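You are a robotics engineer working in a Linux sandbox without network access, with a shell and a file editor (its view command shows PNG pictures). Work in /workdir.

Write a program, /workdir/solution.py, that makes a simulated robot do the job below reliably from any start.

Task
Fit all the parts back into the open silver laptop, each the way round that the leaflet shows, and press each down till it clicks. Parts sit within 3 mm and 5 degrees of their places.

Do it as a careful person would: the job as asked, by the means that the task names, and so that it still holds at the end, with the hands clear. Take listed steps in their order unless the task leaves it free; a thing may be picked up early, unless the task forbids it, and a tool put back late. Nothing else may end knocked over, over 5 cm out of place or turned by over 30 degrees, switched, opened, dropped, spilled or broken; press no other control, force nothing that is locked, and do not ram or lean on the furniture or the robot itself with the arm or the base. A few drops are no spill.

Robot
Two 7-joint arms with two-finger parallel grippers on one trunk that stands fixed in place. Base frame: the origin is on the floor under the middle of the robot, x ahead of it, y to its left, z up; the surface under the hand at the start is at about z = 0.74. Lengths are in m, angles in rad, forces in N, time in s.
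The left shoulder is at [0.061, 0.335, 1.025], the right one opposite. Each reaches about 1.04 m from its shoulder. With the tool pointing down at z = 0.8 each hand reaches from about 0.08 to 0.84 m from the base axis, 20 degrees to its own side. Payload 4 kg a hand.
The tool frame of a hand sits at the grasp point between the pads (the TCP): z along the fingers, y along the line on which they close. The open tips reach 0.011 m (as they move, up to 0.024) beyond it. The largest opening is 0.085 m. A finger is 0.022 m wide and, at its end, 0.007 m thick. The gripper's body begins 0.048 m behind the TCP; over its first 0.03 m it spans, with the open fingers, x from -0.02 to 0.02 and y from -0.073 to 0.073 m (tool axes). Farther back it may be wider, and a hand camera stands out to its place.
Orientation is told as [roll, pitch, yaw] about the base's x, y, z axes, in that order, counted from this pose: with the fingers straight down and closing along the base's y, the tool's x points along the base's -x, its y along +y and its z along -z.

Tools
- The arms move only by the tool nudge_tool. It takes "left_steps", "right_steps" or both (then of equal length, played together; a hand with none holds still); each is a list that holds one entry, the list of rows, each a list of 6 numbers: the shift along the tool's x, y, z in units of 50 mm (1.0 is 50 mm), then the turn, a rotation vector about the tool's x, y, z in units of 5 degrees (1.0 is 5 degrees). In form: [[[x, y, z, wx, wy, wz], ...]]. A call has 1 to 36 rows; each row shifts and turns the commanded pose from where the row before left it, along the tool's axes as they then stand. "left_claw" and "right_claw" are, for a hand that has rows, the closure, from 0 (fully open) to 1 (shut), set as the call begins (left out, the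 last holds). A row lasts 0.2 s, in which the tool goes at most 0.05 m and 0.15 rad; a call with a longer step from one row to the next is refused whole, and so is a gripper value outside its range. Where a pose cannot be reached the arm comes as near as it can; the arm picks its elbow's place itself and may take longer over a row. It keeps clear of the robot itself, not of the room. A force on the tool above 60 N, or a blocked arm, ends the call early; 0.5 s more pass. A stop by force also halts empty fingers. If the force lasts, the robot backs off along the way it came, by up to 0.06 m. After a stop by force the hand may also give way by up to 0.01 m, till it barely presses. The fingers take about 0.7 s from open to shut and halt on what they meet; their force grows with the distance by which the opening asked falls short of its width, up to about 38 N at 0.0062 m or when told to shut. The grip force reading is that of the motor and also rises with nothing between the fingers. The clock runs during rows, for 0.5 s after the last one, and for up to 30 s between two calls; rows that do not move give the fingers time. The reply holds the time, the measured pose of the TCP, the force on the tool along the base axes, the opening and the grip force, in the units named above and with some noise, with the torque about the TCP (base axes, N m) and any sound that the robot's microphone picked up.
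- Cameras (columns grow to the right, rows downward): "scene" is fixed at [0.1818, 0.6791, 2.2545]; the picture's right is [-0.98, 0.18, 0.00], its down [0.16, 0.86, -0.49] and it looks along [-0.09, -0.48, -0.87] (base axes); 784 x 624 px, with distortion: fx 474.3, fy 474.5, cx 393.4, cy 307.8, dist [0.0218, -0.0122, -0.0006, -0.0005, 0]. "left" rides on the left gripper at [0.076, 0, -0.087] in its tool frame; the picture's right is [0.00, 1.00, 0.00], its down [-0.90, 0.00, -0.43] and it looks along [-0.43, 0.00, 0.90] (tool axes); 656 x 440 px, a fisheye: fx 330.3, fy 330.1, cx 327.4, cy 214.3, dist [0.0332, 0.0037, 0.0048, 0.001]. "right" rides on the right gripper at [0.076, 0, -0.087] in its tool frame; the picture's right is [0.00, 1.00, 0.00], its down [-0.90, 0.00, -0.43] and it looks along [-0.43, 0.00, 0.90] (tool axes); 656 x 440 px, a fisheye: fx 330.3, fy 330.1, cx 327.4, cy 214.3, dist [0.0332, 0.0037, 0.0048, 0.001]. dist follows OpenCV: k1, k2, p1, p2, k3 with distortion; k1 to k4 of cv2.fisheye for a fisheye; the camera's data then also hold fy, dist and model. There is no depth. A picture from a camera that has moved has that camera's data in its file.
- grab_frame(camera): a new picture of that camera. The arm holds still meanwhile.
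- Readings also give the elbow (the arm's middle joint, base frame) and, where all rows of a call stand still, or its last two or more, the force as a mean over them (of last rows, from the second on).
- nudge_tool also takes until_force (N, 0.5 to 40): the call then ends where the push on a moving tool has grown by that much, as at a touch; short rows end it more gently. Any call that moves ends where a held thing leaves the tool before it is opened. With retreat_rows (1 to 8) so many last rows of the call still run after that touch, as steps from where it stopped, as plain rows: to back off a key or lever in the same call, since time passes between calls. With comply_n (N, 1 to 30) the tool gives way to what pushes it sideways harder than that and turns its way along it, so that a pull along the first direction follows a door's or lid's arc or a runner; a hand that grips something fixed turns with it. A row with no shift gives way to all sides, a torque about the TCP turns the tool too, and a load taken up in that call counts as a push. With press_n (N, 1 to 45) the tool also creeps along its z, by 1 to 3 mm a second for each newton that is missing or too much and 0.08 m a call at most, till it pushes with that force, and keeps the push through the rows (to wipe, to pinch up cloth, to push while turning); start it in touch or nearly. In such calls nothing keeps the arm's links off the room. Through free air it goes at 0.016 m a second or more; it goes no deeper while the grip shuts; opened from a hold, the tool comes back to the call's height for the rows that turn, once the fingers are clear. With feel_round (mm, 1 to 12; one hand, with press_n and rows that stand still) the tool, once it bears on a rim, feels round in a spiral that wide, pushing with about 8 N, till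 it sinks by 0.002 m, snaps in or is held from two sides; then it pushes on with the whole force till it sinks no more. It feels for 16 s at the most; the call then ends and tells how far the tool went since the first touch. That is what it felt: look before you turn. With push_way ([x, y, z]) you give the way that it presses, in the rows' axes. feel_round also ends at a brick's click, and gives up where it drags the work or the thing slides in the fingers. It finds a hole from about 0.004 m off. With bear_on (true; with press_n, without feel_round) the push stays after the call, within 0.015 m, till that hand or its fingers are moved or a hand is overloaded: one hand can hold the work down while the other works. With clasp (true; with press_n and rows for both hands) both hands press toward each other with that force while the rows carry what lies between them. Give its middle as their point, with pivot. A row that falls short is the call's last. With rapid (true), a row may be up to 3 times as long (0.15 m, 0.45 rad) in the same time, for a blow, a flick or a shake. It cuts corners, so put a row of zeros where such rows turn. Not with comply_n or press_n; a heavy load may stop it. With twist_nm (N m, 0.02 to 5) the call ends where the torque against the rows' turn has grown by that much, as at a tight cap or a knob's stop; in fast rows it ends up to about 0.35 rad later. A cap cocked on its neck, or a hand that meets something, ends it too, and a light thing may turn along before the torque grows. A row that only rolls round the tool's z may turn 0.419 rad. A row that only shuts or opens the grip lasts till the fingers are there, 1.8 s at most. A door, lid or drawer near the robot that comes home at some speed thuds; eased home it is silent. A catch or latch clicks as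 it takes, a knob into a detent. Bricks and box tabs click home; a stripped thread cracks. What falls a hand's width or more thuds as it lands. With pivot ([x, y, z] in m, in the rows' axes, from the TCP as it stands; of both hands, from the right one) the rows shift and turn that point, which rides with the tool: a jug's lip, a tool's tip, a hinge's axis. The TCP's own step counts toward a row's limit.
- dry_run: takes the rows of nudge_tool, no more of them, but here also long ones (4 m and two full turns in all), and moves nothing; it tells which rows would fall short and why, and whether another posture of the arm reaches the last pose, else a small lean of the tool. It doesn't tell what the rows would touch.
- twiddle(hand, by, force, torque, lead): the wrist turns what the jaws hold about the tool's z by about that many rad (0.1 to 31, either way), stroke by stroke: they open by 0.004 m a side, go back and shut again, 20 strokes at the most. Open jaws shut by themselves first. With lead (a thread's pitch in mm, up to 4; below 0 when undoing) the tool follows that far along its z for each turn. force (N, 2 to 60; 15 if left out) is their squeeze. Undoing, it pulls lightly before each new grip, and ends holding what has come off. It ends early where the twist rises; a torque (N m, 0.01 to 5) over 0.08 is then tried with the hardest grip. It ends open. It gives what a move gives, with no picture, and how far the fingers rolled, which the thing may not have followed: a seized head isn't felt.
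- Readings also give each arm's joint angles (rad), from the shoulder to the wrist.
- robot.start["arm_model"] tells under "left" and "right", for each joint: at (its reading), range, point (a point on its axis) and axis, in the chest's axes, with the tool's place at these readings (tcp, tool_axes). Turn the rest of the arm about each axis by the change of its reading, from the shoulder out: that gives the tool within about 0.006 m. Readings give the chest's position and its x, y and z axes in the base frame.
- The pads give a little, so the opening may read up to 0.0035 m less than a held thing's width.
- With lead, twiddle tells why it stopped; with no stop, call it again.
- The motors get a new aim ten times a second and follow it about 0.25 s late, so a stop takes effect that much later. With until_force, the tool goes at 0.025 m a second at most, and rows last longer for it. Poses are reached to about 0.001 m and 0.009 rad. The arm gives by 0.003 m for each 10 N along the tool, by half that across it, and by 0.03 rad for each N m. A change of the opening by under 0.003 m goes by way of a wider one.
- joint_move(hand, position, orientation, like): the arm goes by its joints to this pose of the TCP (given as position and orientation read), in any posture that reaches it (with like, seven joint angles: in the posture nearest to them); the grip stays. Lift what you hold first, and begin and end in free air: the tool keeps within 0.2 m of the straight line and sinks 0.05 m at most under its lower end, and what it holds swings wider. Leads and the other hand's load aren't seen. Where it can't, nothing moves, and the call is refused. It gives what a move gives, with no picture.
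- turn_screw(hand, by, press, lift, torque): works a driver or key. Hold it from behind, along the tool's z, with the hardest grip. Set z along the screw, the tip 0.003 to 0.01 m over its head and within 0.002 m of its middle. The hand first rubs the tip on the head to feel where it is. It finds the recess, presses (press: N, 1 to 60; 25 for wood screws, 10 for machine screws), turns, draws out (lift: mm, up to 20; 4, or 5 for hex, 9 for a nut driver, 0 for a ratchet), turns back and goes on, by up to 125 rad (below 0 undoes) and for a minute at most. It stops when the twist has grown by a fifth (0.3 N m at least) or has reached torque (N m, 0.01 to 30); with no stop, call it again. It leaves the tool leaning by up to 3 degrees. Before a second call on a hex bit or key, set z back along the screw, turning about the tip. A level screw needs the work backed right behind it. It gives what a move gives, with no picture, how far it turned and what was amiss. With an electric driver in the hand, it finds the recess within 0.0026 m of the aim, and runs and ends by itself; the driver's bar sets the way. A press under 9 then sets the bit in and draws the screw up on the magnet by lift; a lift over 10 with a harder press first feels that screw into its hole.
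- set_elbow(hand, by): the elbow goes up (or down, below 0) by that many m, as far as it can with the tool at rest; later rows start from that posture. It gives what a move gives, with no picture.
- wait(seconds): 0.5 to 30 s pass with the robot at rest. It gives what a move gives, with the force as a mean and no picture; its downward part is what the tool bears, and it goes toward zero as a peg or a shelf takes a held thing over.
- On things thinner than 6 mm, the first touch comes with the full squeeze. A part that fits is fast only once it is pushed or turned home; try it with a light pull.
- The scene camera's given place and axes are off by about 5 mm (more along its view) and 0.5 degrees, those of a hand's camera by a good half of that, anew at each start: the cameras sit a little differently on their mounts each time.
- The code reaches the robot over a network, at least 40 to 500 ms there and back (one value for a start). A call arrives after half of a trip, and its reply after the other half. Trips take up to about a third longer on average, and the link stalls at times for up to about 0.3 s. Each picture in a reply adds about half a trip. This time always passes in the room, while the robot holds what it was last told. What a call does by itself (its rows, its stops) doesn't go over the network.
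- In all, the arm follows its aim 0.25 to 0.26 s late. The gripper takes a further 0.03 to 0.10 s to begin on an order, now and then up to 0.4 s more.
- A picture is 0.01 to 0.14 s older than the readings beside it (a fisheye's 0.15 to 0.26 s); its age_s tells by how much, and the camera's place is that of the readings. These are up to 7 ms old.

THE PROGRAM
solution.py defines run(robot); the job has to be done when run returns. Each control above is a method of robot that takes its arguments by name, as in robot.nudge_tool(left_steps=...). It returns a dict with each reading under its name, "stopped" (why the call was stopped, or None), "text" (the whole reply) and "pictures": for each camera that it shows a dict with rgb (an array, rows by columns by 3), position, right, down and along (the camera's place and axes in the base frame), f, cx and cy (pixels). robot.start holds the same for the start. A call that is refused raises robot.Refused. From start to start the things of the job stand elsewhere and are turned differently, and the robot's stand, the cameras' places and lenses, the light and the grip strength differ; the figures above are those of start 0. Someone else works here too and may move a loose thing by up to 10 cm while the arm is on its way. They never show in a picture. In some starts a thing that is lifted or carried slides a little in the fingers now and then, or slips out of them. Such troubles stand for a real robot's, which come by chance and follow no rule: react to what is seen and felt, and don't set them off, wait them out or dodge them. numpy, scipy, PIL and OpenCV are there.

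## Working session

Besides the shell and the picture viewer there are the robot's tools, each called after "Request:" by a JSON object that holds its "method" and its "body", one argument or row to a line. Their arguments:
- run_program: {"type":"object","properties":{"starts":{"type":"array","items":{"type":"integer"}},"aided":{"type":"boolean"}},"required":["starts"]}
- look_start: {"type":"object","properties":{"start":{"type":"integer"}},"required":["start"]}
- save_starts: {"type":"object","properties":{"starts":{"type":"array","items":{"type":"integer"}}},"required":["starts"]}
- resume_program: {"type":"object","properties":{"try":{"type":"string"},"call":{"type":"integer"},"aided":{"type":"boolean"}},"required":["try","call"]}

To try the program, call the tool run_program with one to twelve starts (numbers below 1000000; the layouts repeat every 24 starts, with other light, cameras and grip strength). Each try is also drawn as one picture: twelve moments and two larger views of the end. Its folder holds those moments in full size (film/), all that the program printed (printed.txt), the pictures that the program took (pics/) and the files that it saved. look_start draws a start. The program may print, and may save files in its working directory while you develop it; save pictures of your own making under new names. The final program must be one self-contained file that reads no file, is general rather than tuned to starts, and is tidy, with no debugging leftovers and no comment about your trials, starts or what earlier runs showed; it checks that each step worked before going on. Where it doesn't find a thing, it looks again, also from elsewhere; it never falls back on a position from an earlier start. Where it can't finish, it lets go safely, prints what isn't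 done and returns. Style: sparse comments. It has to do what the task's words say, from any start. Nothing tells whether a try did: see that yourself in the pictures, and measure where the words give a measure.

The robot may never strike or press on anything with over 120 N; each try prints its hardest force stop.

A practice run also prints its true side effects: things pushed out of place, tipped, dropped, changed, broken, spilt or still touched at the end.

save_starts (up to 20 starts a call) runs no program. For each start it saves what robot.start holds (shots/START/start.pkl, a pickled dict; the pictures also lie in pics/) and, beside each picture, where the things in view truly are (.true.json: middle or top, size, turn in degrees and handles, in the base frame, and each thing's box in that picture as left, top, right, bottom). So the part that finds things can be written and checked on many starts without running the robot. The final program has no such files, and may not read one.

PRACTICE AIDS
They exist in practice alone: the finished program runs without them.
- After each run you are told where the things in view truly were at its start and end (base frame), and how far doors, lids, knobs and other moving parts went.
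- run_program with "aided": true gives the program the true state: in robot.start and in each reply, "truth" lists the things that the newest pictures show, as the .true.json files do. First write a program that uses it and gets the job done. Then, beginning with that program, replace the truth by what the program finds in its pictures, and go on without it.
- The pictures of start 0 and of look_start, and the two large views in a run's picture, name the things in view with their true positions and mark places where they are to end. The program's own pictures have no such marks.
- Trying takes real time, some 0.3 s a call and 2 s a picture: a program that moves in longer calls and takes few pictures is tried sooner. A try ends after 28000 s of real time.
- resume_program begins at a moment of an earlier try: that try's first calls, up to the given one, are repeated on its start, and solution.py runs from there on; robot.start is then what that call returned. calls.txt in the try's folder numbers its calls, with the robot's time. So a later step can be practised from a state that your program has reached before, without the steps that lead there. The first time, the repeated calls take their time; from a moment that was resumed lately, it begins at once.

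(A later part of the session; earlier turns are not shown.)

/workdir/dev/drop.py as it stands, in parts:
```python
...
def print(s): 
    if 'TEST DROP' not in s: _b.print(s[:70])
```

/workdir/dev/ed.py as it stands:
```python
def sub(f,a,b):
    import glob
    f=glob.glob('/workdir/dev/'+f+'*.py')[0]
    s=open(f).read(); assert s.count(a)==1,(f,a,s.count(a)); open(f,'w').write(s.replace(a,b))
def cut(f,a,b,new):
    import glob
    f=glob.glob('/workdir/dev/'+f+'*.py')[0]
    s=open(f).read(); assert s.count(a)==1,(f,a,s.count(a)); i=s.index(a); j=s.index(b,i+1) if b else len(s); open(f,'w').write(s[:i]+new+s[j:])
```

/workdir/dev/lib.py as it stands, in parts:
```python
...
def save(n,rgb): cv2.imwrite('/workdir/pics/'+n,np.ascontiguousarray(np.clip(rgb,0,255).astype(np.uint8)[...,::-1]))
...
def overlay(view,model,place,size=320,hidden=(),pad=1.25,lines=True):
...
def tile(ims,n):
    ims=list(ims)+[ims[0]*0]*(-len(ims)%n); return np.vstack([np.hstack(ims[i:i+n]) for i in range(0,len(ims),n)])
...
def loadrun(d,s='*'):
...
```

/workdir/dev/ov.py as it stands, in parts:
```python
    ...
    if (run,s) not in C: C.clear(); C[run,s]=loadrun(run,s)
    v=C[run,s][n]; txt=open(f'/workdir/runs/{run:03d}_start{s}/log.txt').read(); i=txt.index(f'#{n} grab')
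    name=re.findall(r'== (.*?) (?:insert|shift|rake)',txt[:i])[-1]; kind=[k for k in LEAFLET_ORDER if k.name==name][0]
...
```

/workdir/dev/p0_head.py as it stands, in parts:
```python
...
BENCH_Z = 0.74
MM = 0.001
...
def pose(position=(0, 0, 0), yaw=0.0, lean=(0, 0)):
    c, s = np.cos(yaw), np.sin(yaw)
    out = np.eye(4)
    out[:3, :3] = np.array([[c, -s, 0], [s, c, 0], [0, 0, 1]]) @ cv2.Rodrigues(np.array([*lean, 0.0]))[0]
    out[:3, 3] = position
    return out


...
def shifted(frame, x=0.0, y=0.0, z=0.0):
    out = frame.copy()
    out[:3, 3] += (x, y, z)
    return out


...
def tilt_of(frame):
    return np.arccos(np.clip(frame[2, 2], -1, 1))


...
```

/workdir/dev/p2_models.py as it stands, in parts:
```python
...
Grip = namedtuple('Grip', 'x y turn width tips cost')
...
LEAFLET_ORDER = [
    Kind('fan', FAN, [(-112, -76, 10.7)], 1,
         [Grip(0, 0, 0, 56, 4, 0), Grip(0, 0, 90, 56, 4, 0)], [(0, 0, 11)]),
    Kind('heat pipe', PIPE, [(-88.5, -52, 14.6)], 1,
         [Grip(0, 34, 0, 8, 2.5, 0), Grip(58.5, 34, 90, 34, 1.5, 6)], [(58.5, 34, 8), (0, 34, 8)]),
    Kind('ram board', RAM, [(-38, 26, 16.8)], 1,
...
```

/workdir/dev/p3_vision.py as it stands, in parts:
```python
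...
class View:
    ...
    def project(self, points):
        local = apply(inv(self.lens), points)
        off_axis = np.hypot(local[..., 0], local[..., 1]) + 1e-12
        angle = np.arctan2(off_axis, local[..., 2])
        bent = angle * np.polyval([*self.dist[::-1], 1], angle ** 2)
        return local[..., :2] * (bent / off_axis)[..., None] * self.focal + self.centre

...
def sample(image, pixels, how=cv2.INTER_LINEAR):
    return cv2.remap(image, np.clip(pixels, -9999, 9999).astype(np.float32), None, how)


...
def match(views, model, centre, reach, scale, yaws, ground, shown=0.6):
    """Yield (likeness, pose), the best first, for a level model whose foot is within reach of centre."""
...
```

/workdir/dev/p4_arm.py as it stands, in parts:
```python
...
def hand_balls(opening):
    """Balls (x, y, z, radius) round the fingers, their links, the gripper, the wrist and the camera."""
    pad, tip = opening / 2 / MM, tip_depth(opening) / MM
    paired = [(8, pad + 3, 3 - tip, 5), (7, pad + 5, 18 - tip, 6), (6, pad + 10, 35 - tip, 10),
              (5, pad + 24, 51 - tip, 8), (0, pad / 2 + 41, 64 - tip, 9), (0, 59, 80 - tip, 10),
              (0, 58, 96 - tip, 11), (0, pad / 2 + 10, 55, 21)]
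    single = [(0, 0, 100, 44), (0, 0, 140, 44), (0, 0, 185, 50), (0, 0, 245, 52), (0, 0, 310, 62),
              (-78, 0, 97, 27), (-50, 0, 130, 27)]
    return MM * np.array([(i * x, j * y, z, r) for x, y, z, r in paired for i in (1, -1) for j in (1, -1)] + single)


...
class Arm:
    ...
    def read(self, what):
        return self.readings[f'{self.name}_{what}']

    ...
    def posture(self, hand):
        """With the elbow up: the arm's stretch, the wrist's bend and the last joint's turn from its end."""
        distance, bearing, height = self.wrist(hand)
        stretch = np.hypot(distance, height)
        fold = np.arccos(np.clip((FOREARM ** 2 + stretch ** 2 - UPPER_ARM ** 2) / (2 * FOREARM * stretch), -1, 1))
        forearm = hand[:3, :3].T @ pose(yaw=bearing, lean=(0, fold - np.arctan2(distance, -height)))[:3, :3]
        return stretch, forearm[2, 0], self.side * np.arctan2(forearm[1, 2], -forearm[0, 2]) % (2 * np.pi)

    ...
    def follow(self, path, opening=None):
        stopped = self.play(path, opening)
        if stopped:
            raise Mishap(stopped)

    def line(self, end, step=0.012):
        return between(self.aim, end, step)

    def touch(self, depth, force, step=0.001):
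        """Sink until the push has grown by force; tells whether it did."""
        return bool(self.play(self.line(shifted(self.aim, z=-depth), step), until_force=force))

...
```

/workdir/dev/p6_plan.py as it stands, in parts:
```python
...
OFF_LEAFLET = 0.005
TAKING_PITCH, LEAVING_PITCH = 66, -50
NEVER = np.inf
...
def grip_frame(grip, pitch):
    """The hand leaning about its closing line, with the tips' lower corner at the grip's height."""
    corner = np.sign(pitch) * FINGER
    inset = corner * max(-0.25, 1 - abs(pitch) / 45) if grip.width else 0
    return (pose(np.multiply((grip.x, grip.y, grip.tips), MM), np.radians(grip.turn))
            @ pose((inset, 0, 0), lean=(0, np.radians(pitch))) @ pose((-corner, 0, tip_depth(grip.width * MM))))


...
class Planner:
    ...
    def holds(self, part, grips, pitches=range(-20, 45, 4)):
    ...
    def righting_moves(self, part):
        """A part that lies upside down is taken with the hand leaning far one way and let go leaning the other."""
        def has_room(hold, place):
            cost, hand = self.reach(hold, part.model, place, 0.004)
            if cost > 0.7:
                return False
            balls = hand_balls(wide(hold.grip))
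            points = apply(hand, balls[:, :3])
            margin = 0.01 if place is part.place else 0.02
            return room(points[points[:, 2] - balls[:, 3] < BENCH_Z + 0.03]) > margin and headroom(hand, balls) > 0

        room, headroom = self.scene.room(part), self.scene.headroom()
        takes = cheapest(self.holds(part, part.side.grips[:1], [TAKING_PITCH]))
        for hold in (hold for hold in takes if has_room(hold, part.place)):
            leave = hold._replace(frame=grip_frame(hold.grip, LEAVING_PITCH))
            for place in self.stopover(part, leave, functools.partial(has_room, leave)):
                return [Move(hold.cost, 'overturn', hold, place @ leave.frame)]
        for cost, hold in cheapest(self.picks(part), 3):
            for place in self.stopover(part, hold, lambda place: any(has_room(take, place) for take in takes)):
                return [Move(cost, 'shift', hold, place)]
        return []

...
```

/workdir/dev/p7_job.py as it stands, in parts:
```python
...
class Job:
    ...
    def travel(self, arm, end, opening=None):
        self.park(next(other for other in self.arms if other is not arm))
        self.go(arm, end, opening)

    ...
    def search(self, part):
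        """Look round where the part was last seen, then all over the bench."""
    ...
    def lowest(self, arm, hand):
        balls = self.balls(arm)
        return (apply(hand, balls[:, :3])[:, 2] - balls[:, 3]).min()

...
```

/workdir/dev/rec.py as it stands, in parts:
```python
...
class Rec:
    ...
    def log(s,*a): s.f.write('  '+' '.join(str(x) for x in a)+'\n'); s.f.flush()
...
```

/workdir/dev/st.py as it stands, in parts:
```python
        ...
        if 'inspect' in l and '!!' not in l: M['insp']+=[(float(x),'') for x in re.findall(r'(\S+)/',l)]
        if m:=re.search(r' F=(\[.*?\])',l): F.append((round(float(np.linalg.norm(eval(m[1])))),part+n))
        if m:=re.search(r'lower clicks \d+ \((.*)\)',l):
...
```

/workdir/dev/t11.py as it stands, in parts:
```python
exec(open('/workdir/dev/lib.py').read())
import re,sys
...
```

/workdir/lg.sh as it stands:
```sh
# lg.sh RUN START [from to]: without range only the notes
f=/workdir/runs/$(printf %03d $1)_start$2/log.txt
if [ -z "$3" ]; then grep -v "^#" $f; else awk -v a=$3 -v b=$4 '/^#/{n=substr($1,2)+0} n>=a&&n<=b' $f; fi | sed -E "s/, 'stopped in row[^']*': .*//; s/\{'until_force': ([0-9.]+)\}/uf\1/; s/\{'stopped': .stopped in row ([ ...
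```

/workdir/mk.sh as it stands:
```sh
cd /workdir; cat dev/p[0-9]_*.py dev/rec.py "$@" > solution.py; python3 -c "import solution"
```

```bash
cd /workdir && for s in 0 5; do grep -B2 "RESULT" runs/019_start$s/log.txt | grep -v "creep\|^--" | paste - - | cut -c1-120; grep -o "'heard': [^}]*" runs/019_start$s/log.txt | sort | uniq -c; done; python3 - <<'P'
import re
for s in (0,5):
    L=open(f'/workdir/runs/019_start{s}/log.txt').read().split('\n')
    for i,l in enumerate(L):
        if 'overturn' in l and '==' in l:
            print(s,l[15:110])
            for x in L[i+1:i+22]:
                if '==' in x or 'RESULT' in x: break
                if '!!' in x: print('    ',x[:80]); break
                if re.match(r'#\d+ t=',x) and ('n=2 d=[0.0, 0.0, 0.0]' in x or 'stopped' in x): print('    ',re.sub(r' t=\S+| d=\[.*?\]| o=\[.*?\]| j=\[.*?\]','',x)[:130])
P
```

```text
#52 grab right 	  RESULT ram board T(500 -171 740 117 t180)
#76 grab right 	  RESULT clock cell T(533 -434 740 142 t180)
#99 grab right 	  RESULT wifi module T(530 -84 740 13 t180)
#125 grab left 	  RESULT charging board T(370 -125 740 95 t180)
#152 grab left 	  RESULT port board T(524 191 740 -122 t0)
#180 grab right 	  RESULT speaker T(503 64 740 -43 t180)
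#203 grab right 	  RESULT disk T(538 -330 740 121 t180)
#232 grab right 	  RESULT fan T(416 157 740 157 t180)
#82 grab right 	  RESULT clock cell T(441 -18 740 20 t180)
#148 grab left 	  RESULT charging board T(339 -75 740 -51 t180)
#188 grab left 	  RESULT speaker T(501 315 740 99 t180)
#214 grab right 	  RESULT fan T(349 249 740 -45 t180)
0 ram board overturn right cost 15.0 w=30 frame (-14.3 0 17.6 0 66 180) to (504.6 -178.6 761.6 0 
     #44 r n=2 {'claw': 0.718} p=[499.6, -153.0, 759.5] F=[-2.44, 1.84, 10.72] w=0.03 g=29.0 
0 clock cell overturn right cost 11.0 w=20.4 frame (14.9 0 20.9 0 66 0) to (535.1 -431.1 765 0 -5
     #67 r n=2 {'claw': 0.831} p=[538.2, -428.0, 760.9] F=[0.15, -0.1, 0.11] w=0.0207 g=28.5 
0 wifi module overturn right cost 15.0 w=27 frame (0 -14.5 17.2 0 66 -90) to (525.6 -71.1 761.2 0
     #89 r n=16 {'until_force': 5} p=[524.2, -66.9, 759.3] F=[0.3, 0.3, 0.6] w=0.0387 g=0.1 {'stopped': "stopped in row 16 (right hand)
     #90 r n=2 {'claw': 0.753} p=[524.1, -67.1, 759.8] F=[-0.08, 0.42, 1.94] w=0.0269 g=22.2 
0 charging board overturn left cost 11.0 w=16.5 frame (4.2 15 24.9 0 66 90) to (386.9 -101.2 769.
     #116 l n=2 {'claw': 0.876} p=[396.0, -106.3, 765.7] F=[-0.01, -0.26, -0.01] w=0.0164 g=30.3 
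0 port board overturn left cost 11.0 w=36 frame (-7.3 0 22.4 0 66 180) to (491.8 146.4 766.2 0 -5
     #144 l n=2 {'claw': 0.647} p=[502.5, 166.5, 761.9] F=[0.02, -0.03, 0.6] w=0.036 g=28.6 
0 speaker overturn right cost 11.0 w=22 frame (-14.8 0 22.4 0 66 180) to (477.1 92.7 766.4 0 -50 
     #167 r n=15 {'until_force': 5} p=[511.5, 59.6, 768.5] F=[-0.8, 0.7, -0.2] w=0.034 g=0.0 {'stopped': "stopped in row 15 (right hand
       !! grasp the fingers met something on the way down
0 speaker overturn right cost 11.0 w=22 frame (-14.8 0 22.4 0 66 180) to (492.9 77.3 766.4 0 -50 
     #171 r n=15 {'until_force': 5} p=[510.0, 60.4, 767.1] F=[-1.5, -1.0, 1.5] w=0.034 g=0.1 {'stopped': "stopped in row 15 (right hand
     #172 r n=2 {'claw': 0.812} p=[510.1, 59.9, 767.8] F=[-1.5, 0.14, 2.72] w=0.0222 g=29.6 
0 disk overturn right cost 11.0 w=54 frame (-11.2 0 20.8 0 66 180) to (533.3 -326.3 763.9 0 -50 1
     #196 r n=2 {'claw': 0.435} p=[530.1, -309.6, 761.9] F=[0.11, 0.27, 0.19] w=0.0541 g=29.1 
0 fan overturn right cost 11.0 w=56 frame (-10.8 0 22.1 0 66 180) to (416.3 157.3 765.1 0 -50 157
     #223 r n=2 {'claw': 0.412} p=[388.7, 154.7, 762.1] F=[-0.12, 0.12, 0.05] w=0.056 g=28.9 
5 ram board overturn left cost 15.0 w=30 frame (-14.3 0 17.6 0 66 180) to (387.5 -133.7 761.6 0 -
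     #40 l n=1 {'until_force': 5} p=[420.3, -129.9, 760.6] F=[-1.3, -0.3, 2.0] w=0.042 g=0.1 {'stopped': "stopped in row 1 (left hand):
     #41 l n=2 {'claw': 0.718} p=[420.6, -129.9, 761.7] F=[-1.79, 1.26, 3.82] w=0.0257 g=3.7 
       !! grasp the fingers did not close on it as they should
5 ram board overturn left cost 15.0 w=30 frame (-14.3 0 17.6 0 66 180) to (387.5 -133.7 761.6 0 -
     #47 l n=16 {'until_force': 5} p=[424.5, -133.7, 762.8] F=[-1.1, 0.8, 1.6] w=0.0424 g=0.1 {'stopped': "stopped in row 16 (left hand
       !! grasp the fingers met something on the way down
5 ram board overturn left cost 15.0 w=30 frame (-14.3 0 17.6 0 66 180) to (387.4 -133.6 761.6 0 -
     #51 l n=16 {'until_force': 5} p=[424.3, -134.5, 762.2] F=[-0.5, 0.1, 2.8] w=0.0424 g=0.2 {'stopped': "stopped in row 16 (left hand
       !! grasp the fingers met something on the way down
5 ram board overturn left cost 15.0 w=30 frame (-14.3 0 17.6 0 66 180) to (387.4 -133.6 761.6 0 -
     #55 l n=16 {'until_force': 5} p=[424.5, -133.9, 762.9] F=[0.0, 1.0, 3.0] w=0.0424 g=0.0 {'stopped': "stopped in row 16 (left hand)
       !! grasp the fingers met something on the way down
5 clock cell overturn right cost 11.0 w=20.4 frame (-14.9 0 20.9 0 66 180) to (434.9 -11.1 765 0 
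     #73 r n=2 {'claw': 0.831} p=[440.3, -33.1, 761.0] F=[-0.07, -0.01, 0.02] w=0.0204 g=15.2 
5 wifi module overturn right cost 15.0 w=27 frame (0 14.5 17.2 0 66 90) to (386.5 152.4 761.2 0 -
     #95 r n=15 {'until_force': 5} p=[395.5, 124.7, 762.8] F=[-0.9, -0.5, 1.8] w=0.0392 g=0.1 {'stopped': "stopped in row 15 (right han
     #96 r n=2 {'claw': 0.753} p=[394.6, 123.8, 762.4] F=[-0.44, -0.13, 0.9] w=0.0213 g=0.1 
       !! grasp the fingers did not close on it as they should
5 wifi module overturn right cost 15.0 w=27 frame (0 14.5 17.2 0 66 90) to (386.5 152.4 761.2 0 -
     #102 r n=15 {'until_force': 5} p=[393.8, 125.1, 761.4] F=[-0.7, 0.2, 0.6] w=0.0391 g=0.1 {'stopped': "stopped in row 15 (right han
     #103 r n=2 {'claw': 0.753} p=[393.9, 125.3, 761.7] F=[-1.18, -0.26, 1.89] w=0.0212 g=0.1 
       !! grasp the fingers did not close on it as they should
5 wifi module overturn right cost 15.0 w=27 frame (0 14.5 17.2 0 66 90) to (386.5 152.4 761.2 0 -
     #109 r n=15 {'until_force': 5} p=[395.5, 125.3, 762.5] F=[-1.0, -1.7, 2.0] w=0.0394 g=0.1 {'stopped': "stopped in row 15 (right ha
     #110 r n=2 {'claw': 0.753} p=[395.2, 124.7, 762.8] F=[0.22, -0.71, 2.45] w=0.0211 g=0.1 
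       !! grasp the fingers did not close on it as they should
5 wifi module overturn right cost 15.0 w=27 frame (0 14.5 17.2 0 66 90) to (386.4 152.4 761.2 0 -
     #116 r n=15 {'until_force': 5} p=[394.7, 125.2, 761.7] F=[-0.5, -0.1, 1.9] w=0.0392 g=0.1 {'stopped': "stopped in row 15 (right ha
     #117 r n=2 {'claw': 0.753} p=[394.9, 124.8, 761.7] F=[-1.79, -0.12, 2.05] w=0.0212 g=0.1 
       !! grasp the fingers did not close on it as they should
5 charging board overturn left cost 11.0 w=16.5 frame (4.2 -15 24.9 0 66 -90) to (360.9 -82.3 769
     #139 l n=2 {'claw': 0.876} p=[364.3, -73.4, 764.6] F=[0.0, -0.2, 0.26] w=0.0163 g=15.2 
5 speaker overturn left cost 11.0 w=22 frame (14.8 0 22.4 0 66 0) to (498.3 320 766.4 0 -50 -80.5
     #165 l n=2 {'claw': 0.812} p=[511.7, 319.1, 763.0] F=[0.14, 0.2, -0.12] w=0.0226 g=14.8 
     #171 l n=19 {'until_force': 3} p=[516.9, 322.0, 763.8] F=[1.1, 1.1, 0.0] w=0.0226 g=15.1 {'stopped': "stopped in row 19 (left hand
5 speaker overturn left cost 11.0 w=22 frame (14.8 0 22.4 0 66 0) to (498.4 320.1 766.4 0 -50 -81
     #179 l n=2 {'claw': 0.812} p=[518.2, 321.9, 762.5] F=[-0.02, 0.12, 0.0] w=0.022 g=15.7 
     #183 l n=18 {'until_force': 3} p=[499.1, 321.0, 769.9] F=[0.0, -1.1, 0.6] w=0.022 g=15.8 {'stopped': "stopped in row 18 (left hand
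5 fan overturn right cost 11.0 w=56 frame (10.8 0 22.1 0 66 0) to (355.1 245.5 765.1 0 -50 138.5)
     #205 r n=2 {'claw': 0.412} p=[358.8, 244.7, 762.3] F=[0.09, 0.02, 0.1] w=0.0558 g=14.9 
```

```bash
cd /workdir && python3 - <<'P'
exec(open('/workdir/dev/lib.py').read())
import re
for s,ns in((0,(43,44,67,89,144,167,171,196)),(5,(40,47,51,73,95,102,109,116,205))):
    for l in open(f'/workdir/runs/019_start{s}/log.txt'):
        if (m:=re.match(r'#(\d+) t=',l)) and int(m[1]) in ns:
            p=eval(re.search(r' p=(\[.*?\])',l)[1]); o=eval(re.search(r' o=(\[.*?\])',l)[1]); R=Rotation.from_euler('xyz',o).as_matrix()
            print(s,m[1],p,'tilt %.1f roll %.1f'%(np.degrees(np.arccos(R[2,2])),np.degrees(np.arcsin(R[2,1]))),'body at',(np.array(p)+100*R[:,2]).round(),re.search(r' F=(\[.*?\])',l)[1],re.search(r' j=(\[.*?\])',l)[1])
ims=[]
for s,ns in((0,(52,76,99,125,180,203,232)),(5,(82,148,188,214))):
    V=loadrun(19,s); txt=open(f'/workdir/runs/019_start{s}/log.txt').read()
    for n in ns:
        m=re.search(r'RESULT (.*?) T\((\S+) (\S+) \S+ (\S+)',txt[txt.index(f'#{n} grab'):]); k=[k for k in LEAFLET_ORDER if k.name==m[1]][0]
        mod=copy.copy(k.model); mod.height=mod.top
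        ims.append(overlay(V[n],mod,pose((float(m[2])*MM,float(m[3])*MM,BENCH_Z),np.radians(float(m[4]))),240,lines=False,pad=1.4))
        c=sample(V[n].image,V[n].project(np.array([[[float(m[2])*MM+a,float(m[3])*MM+b,BENCH_Z+mod.top] for a in(-.004,0,.004) for b in(-.004,0,.004)]])))[0]
        print(m[1],np.median(c,0).round())
save('a.png',tile(ims,6))
P
sh lg.sh 19 5 165 171 | grep -v creep | J=1 cut -c1-200
```

```text
0 43 [501.4, -154.3, 759.2] tilt 66.2 roll -0.0 body at [504. -63. 800.] [0.5, 0.3, 9.6] [1.1, 1.5, 0.8, 1.0, 0.1, 1.6, -2.2]
0 44 [499.6, -153.0, 759.5] tilt 66.5 roll -0.0 body at [502. -61. 799.] [-2.44, 1.84, 10.72] [1.1, 1.5, 0.8, 1.0, 0.1, 1.6, -2.2]
0 67 [538.2, -428.0, 760.9] tilt 66.0 roll 0.1 body at [ 584. -349.  802.] [0.15, -0.1, 0.11] [0.7, 1.7, 1.3, 1.0, -0.4, 1.6, -1.9]
0 89 [524.2, -66.9, 759.3] tilt 66.0 roll -0.0 body at [484.  15. 800.] [0.3, 0.3, 0.6] [1.4, 1.6, 1.1, 1.1, -0.1, 1.3, -1.9]
0 144 [502.5, 166.5, 761.9] tilt 66.1 roll -0.0 body at [549. 245. 802.] [0.02, -0.03, 0.6] [-0.3, 1.3, -0.3, 1.2, -0.6, 1.5, 2.5]
0 167 [511.5, 59.6, 768.5] tilt 65.3 roll 0.3 body at [574.  -6. 810.] [-0.8, 0.7, -0.2] [0.2, 1.5, -0.4, 0.7, -0.6, 1.6, 2.2]
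0 171 [510.0, 60.4, 767.1] tilt 65.3 roll -0.0 body at [573.  -5. 809.] [-1.5, -1.0, 1.5] [0.2, 1.5, -0.4, 0.8, -0.6, 1.5, 2.2]
0 196 [530.1, -309.6, 761.9] tilt 66.0 roll 0.1 body at [ 534. -218.  803.] [0.11, 0.27, 0.19] [1.1, 1.6, 1.2, 1.3, -0.3, 1.3, -1.8]
5 40 [420.3, -129.9, 760.6] tilt 65.4 roll 0.0 body at [490. -71. 802.] [-1.3, -0.3, 2.0] [0.2, 1.5, -0.8, 0.9, -0.3, 1.3, 2.1]
5 47 [424.5, -133.7, 762.8] tilt 65.6 roll 0.1 body at [493. -74. 804.] [-1.1, 0.8, 1.6] [0.2, 1.5, -0.8, 0.9, -0.3, 1.3, 2.1]
5 51 [424.3, -134.5, 762.2] tilt 65.2 roll -0.2 body at [493. -75. 804.] [-0.5, 0.1, 2.8] [0.2, 1.5, -0.8, 0.9, -0.3, 1.3, 2.1]
5 73 [440.3, -33.1, 761.0] tilt 65.8 roll 0.2 body at [440.  58. 802.] [-0.07, -0.01, 0.02] [1.2, 1.6, 0.7, 0.6, 0.0, 2.0, -2.3]
5 95 [395.5, 124.7, 762.8] tilt 65.8 roll 0.1 body at [481.  94. 804.] [-0.9, -0.5, 1.8] [0.4, 1.7, -1.1, 0.5, 0.2, 1.8, 2.0]
5 102 [393.8, 125.1, 761.4] tilt 65.5 roll 0.2 body at [480.  95. 803.] [-0.7, 0.2, 0.6] [0.4, 1.7, -1.1, 0.5, 0.2, 1.8, 2.1]
5 109 [395.5, 125.3, 762.5] tilt 65.7 roll -0.0 body at [481.  94. 804.] [-1.0, -1.7, 2.0] [0.4, 1.7, -1.1, 0.5, 0.1, 1.8, 2.0]
5 116 [394.7, 125.2, 761.7] tilt 65.5 roll 0.1 body at [480.  94. 803.] [-0.5, -0.1, 1.9] [0.4, 1.7, -1.1, 0.5, 0.1, 1.8, 2.1]
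5 205 [358.8, 244.7, 762.3] tilt 65.9 roll 0.4 body at [427. 184. 803.] [0.09, 0.02, 0.1] [0.3, 1.7, -1.2, 0.9, 0.1, 1.1, 1.8]
ram board [52. 54. 44.]
clock cell [185. 158.  46.]
wifi module [61. 70. 45.]
charging board [52. 59. 37.]
speaker [41. 40. 36.]
disk [134. 135. 130.]
fan [32. 33. 29.]
clock cell [256. 251. 126.]
charging board [65. 74. 47.]
speaker [46. 46. 41.]
fan [35. 35. 32.]
#165 l n=2 d=[0.0,0.0,0.0] {'claw': 0.812} p=[511.7,319.1,763.0] o=[-0.002,1.145,0.689] F=[0.14,0.2,-0.12] w=0.0226 g=14.8 
  grasp w=0.0226 (15.1 0 22.7 0 66 0)
#166 l n=7 d=[74.1,0.0,-33.0]  p=[513.3,320.6,822.2] o=[-0.03,1.14,0.674] F=[0.6,0.1,-1.2] w=0.0226 g=15.2 {'left hand out of reach,approached as far as the arm can': 'ro
#167 l n=36 d=[-349.0,349.7,-70.3]  p=[379.5,491.8,865.0] o=[0.0,-0.562,-2.817] F=[-0.1,-1.2,0.3] w=0.0226 g=15.0 
#168 l n=15 d=[-43.3,227.1,86.9]  p=[499.9,321.1,824.7] o=[0.018,-0.867,-1.403] F=[0.34,0.04,0.01] w=0.0226 g=15.9 
#169 l n=36 d=[316.4,-141.3,-194.7]  p=[681.8,497.0,936.8] o=[-0.003,0.002,0.974] F=[0.5,0.7,-1.5] w=0.0226 g=15.5 
#170 l n=15 d=[156.9,-31.6,202.1]  p=[514.0,319.5,819.8] o=[-0.01,1.117,0.672] F=[-0.3,0.4,-1.1] w=0.0226 g=15.0 {'left hand out of reach,approached as far as the arm can
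#171 l n=19 d=[-52.1,0.0,23.2] uf3 p=[516.9,322.0,763.8] o=[-0.01,1.115,0.672] F=[1.1,1.1,0.0] w=0.0226 g=15.1 STOP19: touch"
```

View /workdir/pics/a.png

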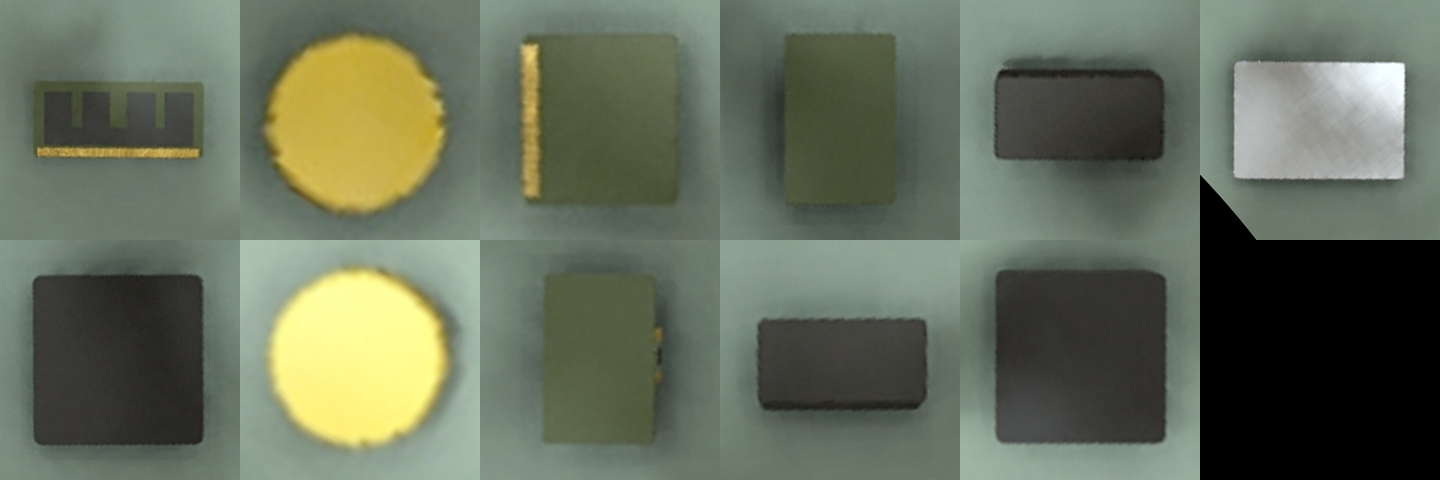

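```bash
cd /workdir && ls runs/019_start5/film runs/019_start0/film; grep -E "^#(40|47|51|55|95|102|109|116) t" runs/019_start5/log.txt | cut -c1-20 | paste -s; grep -E "^#(43|67|89|115|143|167|171|195|222) t" runs/019_start0/log.txt | cut -c1-20 | paste -s;  grep -E "^#(166|170) t" runs/019_start5/log.txt | sed 's/.* j=//' | cut -c1-400
```

```text
runs/019_start0/film:
00_0s.png
01_21s.png
02_50s.png
03_104s.png
04_136s.png
05_169s.png
06_223s.png
07_283s.png
08_358s.png
09_440s.png
10_549s.png
11_651s.png

runs/019_start5/film:
00_0s.png
01_34s.png
02_55s.png
03_104s.png
04_133s.png
05_163s.png
06_208s.png
07_246s.png
08_307s.png
09_382s.png
10_454s.png
11_561s.png
#40 t=126.4 l n=1 d=	#47 t=138.3 l n=16 d	#51 t=145.5 l n=16 d	#55 t=152.7 l n=16 d	#95 t=256.8 r n=15 d	#102 t=267.7 r n=15 	#109 t=278.4 r n=15 	#116 t=289.1 r n=15 
#43 t=131.6 r n=1 d=	#67 t=193.8 r n=2 d=	#89 t=251.4 r n=16 d	#115 t=323.8 l n=1 d	#143 t=403.1 l n=1 d	#167 t=468.9 r n=15 	#171 t=476.5 r n=15 	#195 t=538.0 r n=1 d	#222 t=617.8 r n=1 d
[-0.4, 1.5, -0.8, 0.7, 0.1, 2.1, 2.4] {'left hand out of reach, approached as far as the arm can': 'row 6 (row 6: joint 6 at its end (1 is at the shoulder); short by 0.011 m and 0.017 rad)'}
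[-0.4, 1.4, -0.6, 0.7, -0.0, 2.0, 2.4] {'left hand out of reach, approached as far as the arm can': 'row 13 (row 13: joint 6 at its end (1 is at the shoulder); short by 0.005 m and 0.035 rad)'}
```

View /workdir/runs/019_start5/film.png

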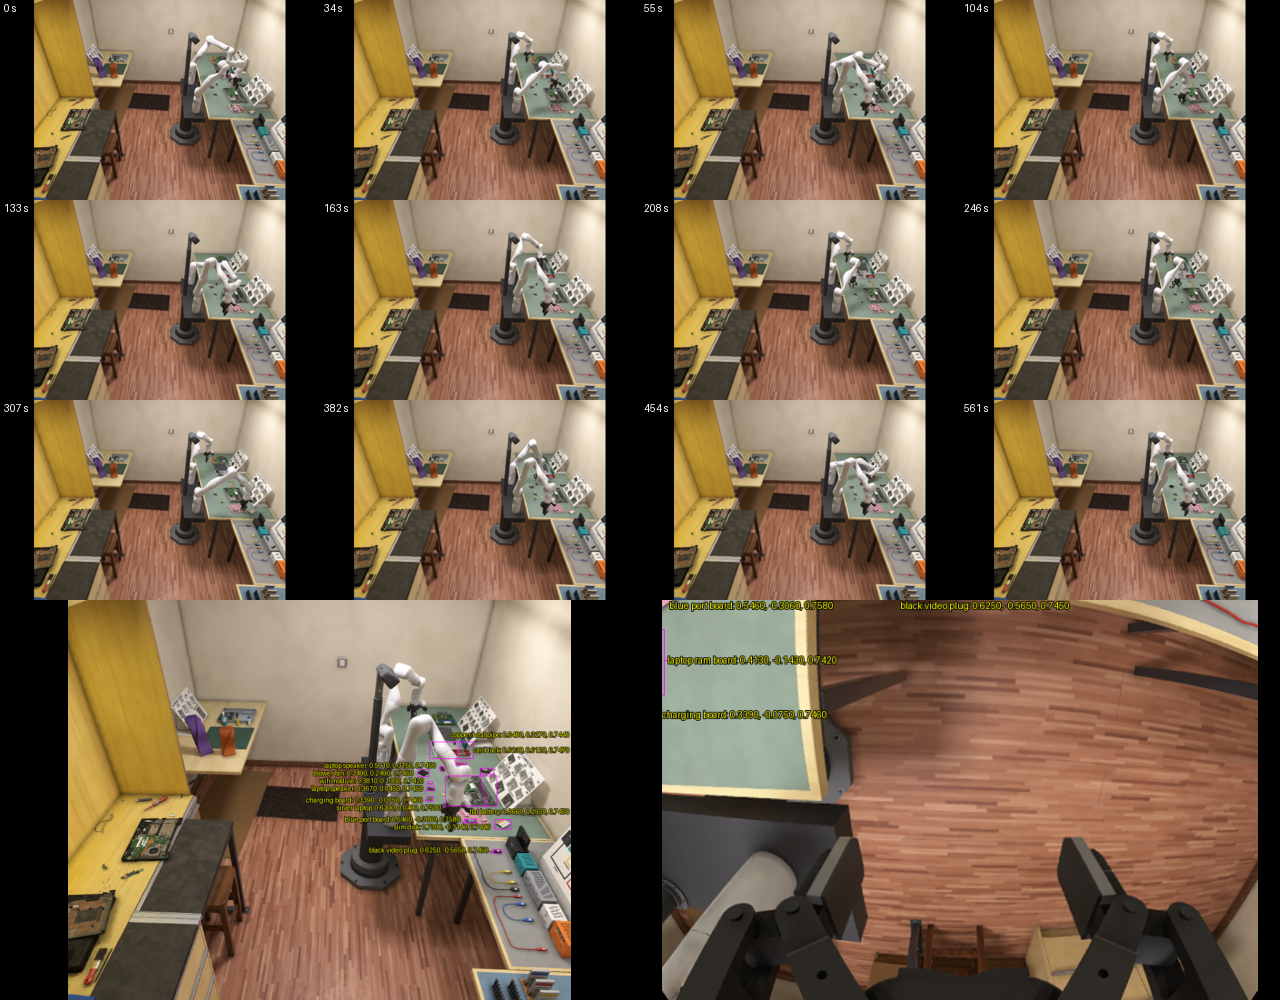

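```bash
cd /workdir && cat > dev/geo.py <<'P'
def _work(self):
    arm=self.arms[1]
    for pitch,yaw in ((60,90),(68,90),(72,90),(76,90),(80,90),(-50,-90),(-55,-90),(-60,-90),(-66,-90)):
        hand=pose((0.42,-0.42,BENCH_Z),np.radians(yaw))@grip_frame(Grip(0,0,0,30,0,0),pitch)
        self.travel(arm,shifted(hand,z=0.075),0.03)
        arm.touch(0.08,4,0.002); arm.touch(0.01,8,0.001)
        r=arm.robot.wait(seconds=1); arm.readings.update(r); h=arm.hand
        F=np.array(r.get('right_mean force',r['right_ft_force'])); M=np.array(r['right_moment'])
        print(pitch,'tilt %.1f'%np.degrees(tilt_of(h)),'tcp',round((h[2,3]-BENCH_Z)*1e3,1),'corner',round((h-hand)[2,3]*1e3,1),'lowest ball',round((self.lowest(arm,h)-BENCH_Z)*1e3,1),F,M)
        arm.follow(arm.line(shifted(hand,z=0.075)))
Job.work=_work
P
sh mk.sh dev/geo.py
```

```text
(no output)
```

Request:
{"method": "run_program", "body": {
  "starts": [0],
  "aided": true
}}

```text
start 0: the program ran to its end; ended at 176 s after 54 calls; force stops 0; side effects: none; picture: runs/020_start0/film.png
truly, at the start (base frame, m): silver laptop middle [0.71, -0.048, 0.75], turned -90.0 degrees; blower fan middle [0.895, 0.237, 0.745], turned 98.0 degrees; copper heat pipe middle [0.712, 0.215, 0.744], turned 16.0 degrees; laptop ram board middle [0.678, -0.3, 0.756], turned -92.0 degrees; wifi module middle [0.765, -0.285, 0.756], turned -92.0 degrees; yellow clock cell middle [0.764, -0.332, 0.757], turned -92.0 degrees; slim disk middle [0.523, -0.309, 0.744], turned -62.0 degrees; blue port board middle [0.678, -0.38, 0.758], turned -92.0 degrees; charging board middle [0.762, -0.382, 0.76], turned -92.0 degrees; flat battery middle [0.731, 0.337, 0.745], turned -1.0 degrees; laptop speaker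 middle [0.521, 0.056, 0.745], turned 164.0 degrees; laptop speaker middle [0.447, -0.002, 0.745], turned -51.0 degrees; pink parts rest middle [0.715, -0.333, 0.747], turned -92.0 degrees
truly, at the end (base frame, m): silver laptop middle [0.71, -0.048, 0.75], turned -90.0 degrees; blower fan middle [0.895, 0.237, 0.745], turned 98.0 degrees; copper heat pipe middle [0.712, 0.215, 0.744], turned 16.0 degrees; laptop ram board middle [0.678, -0.3, 0.756], turned -92.0 degrees; wifi module middle [0.765, -0.285, 0.756], turned -92.0 degrees; yellow clock cell middle [0.764, -0.332, 0.757], turned -92.0 degrees; slim disk middle [0.523, -0.309, 0.744], turned -62.0 degrees; blue port board middle [0.678, -0.38, 0.758], turned -92.0 degrees; charging board middle [0.762, -0.382, 0.76], turned -92.0 degrees; flat battery middle [0.731, 0.337, 0.745], turned -1.0 degrees; laptop speaker middle [0.521, 0.056, 0.745], turned 164.0 degrees; laptop speaker middle [0.447, -0.002, 0.745], turned -51.0 degrees; cooler fan middle [0.623, 0.588, 0.753], turned -90.0 degrees; finned heat sink middle [0.643, 0.49, 0.763], turned -90.0 degrees
60 tilt 59.9 tcp 21.5 corner 0.2 lowest ball -0.8 [-0.26 -0.17  0.46] [-0.02  0.01  0.03]
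68 tilt 68.2 tcp 18.9 corner -0.1 lowest ball -1.2 [-0.11  0.2   0.12] [-0.01  0.02 -0.01]
72 tilt 71.3 tcp 23.4 corner 5.6 lowest ball 4.2 [0.12 0.03 3.74] [ 0.34 -0.04 -0.01]
76 tilt 76.6 tcp 32.1 corner 15.7 lowest ball 11.3 [-0.09  0.01  2.05] [ 0.22 -0.04 -0.01]
80 tilt 80.2 tcp 38.0 corner 23.1 lowest ball 11.0 [0.1  0.37 3.45] [ 0.35  0.03 -0.02]
-50 tilt 50.9 tcp 23.6 corner 0.0 lowest ball -2.7 [0.17 0.05 0.18] [-0.02  0.    0.  ]
-55 tilt 54.9 tcp 22.8 corner 0.3 lowest ball -12.3 [ 0.04 -0.38  1.67] [0.19 0.01 0.04]
-60 tilt 59.7 tcp 32.7 corner 11.4 lowest ball -12.7 [ 0.29 -0.5   2.2 ] [0.27 0.01 0.  ]
-66 tilt 65.4 tcp 44.1 corner 24.5 lowest ball -13.4 [-0.81 -1.15  4.67] [0.57 0.05 0.2 ]
Not fitted: fan, heat pipe, ram board, clock cell, wifi module, charging board, port board, disk, speaker, speaker, battery
```

```bash
cd /workdir/dev && python3 - <<'P'
from ed import *
sub('p6',"TAKING_PITCH, LEAVING_PITCH = 66, -50","TAKING_PITCH, LEAVING_PITCH = 58, -56")
sub('p6',"inset = corner * max(-0.25, 1 - abs(pitch) / 45)","inset = corner * (1 - abs(pitch) / 45)")
sub('p6',"self.holds(part, part.side.grips[:1], [TAKING_PITCH])","self.holds(part, [grip for grip in part.side.grips if not grip.cost], [TAKING_PITCH])")
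sub('p4',"(-78, 0, 97, 27), (-50, 0, 130, 27)]","(40, 0, 96, 18), (-78, 0, 97, 27), (-50, 0, 130, 27)]")
sub('p4',"return stretch, forearm[2, 0], self.side","return stretch, bend, self.side")
sub('p4',"""        return stretch, bend,""","""        bend = np.arcsin(forearm[2, 0]) if forearm[2, 2] > 0 else np.arccos(forearm[2, 2])
        return stretch, bend,""")
P
grep -n "def posture" -A16 p4_arm.py; python3 - <<'P'
import pickle
print(pickle.load(open('/workdir/shots/0/start.pkl','rb'))['arm_model']['left']['range'])
P
```

```text
77:    def posture(self, hand):
78-        """With the elbow up: the arm's stretch, the wrist's bend and the last joint's turn from its end."""
79-        distance, bearing, height = self.wrist(hand)
80-        stretch = np.hypot(distance, height)
81-        fold = np.arccos(np.clip((FOREARM ** 2 + stretch ** 2 - UPPER_ARM ** 2) / (2 * FOREARM * stretch), -1, 1))
82-        forearm = hand[:3, :3].T @ pose(yaw=bearing, lean=(0, fold - np.arctan2(distance, -height)))[:3, :3]
83-        bend = np.arcsin(forearm[2, 0]) if forearm[2, 2] > 0 else np.arccos(forearm[2, 2])
84-        return stretch, bend, self.side * np.arctan2(forearm[1, 2], -forearm[0, 2]) % (2 * np.pi)
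85-
86-    def ease(self, hand):
87-        """About how many metres a pose lies inside the arm's limits."""
88-        stretch, bend, twist = self.posture(hand)
89-        return min(LONGEST - stretch, stretch - SHORTEST, 0.05 * (bend - 0.33), 0.03 * (2.85 - abs(twist - np.pi)),
90-                   0.3 * (ACROSS + self.side * self.wrist(hand)[1]))
91-
92-    def swing(self, start, end):
93-        """Poses that take the wrist round the shoulder and turn the hand as its last joint allows."""
[[-3.05433, 3.05433], [-2.19911, 2.19911], [-3.05433, 3.05433], [0.03491, 2.53073], [-3.05433, 3.05433], [-2.04204, 2.04204], [-3.05433, 3.05433]]
```

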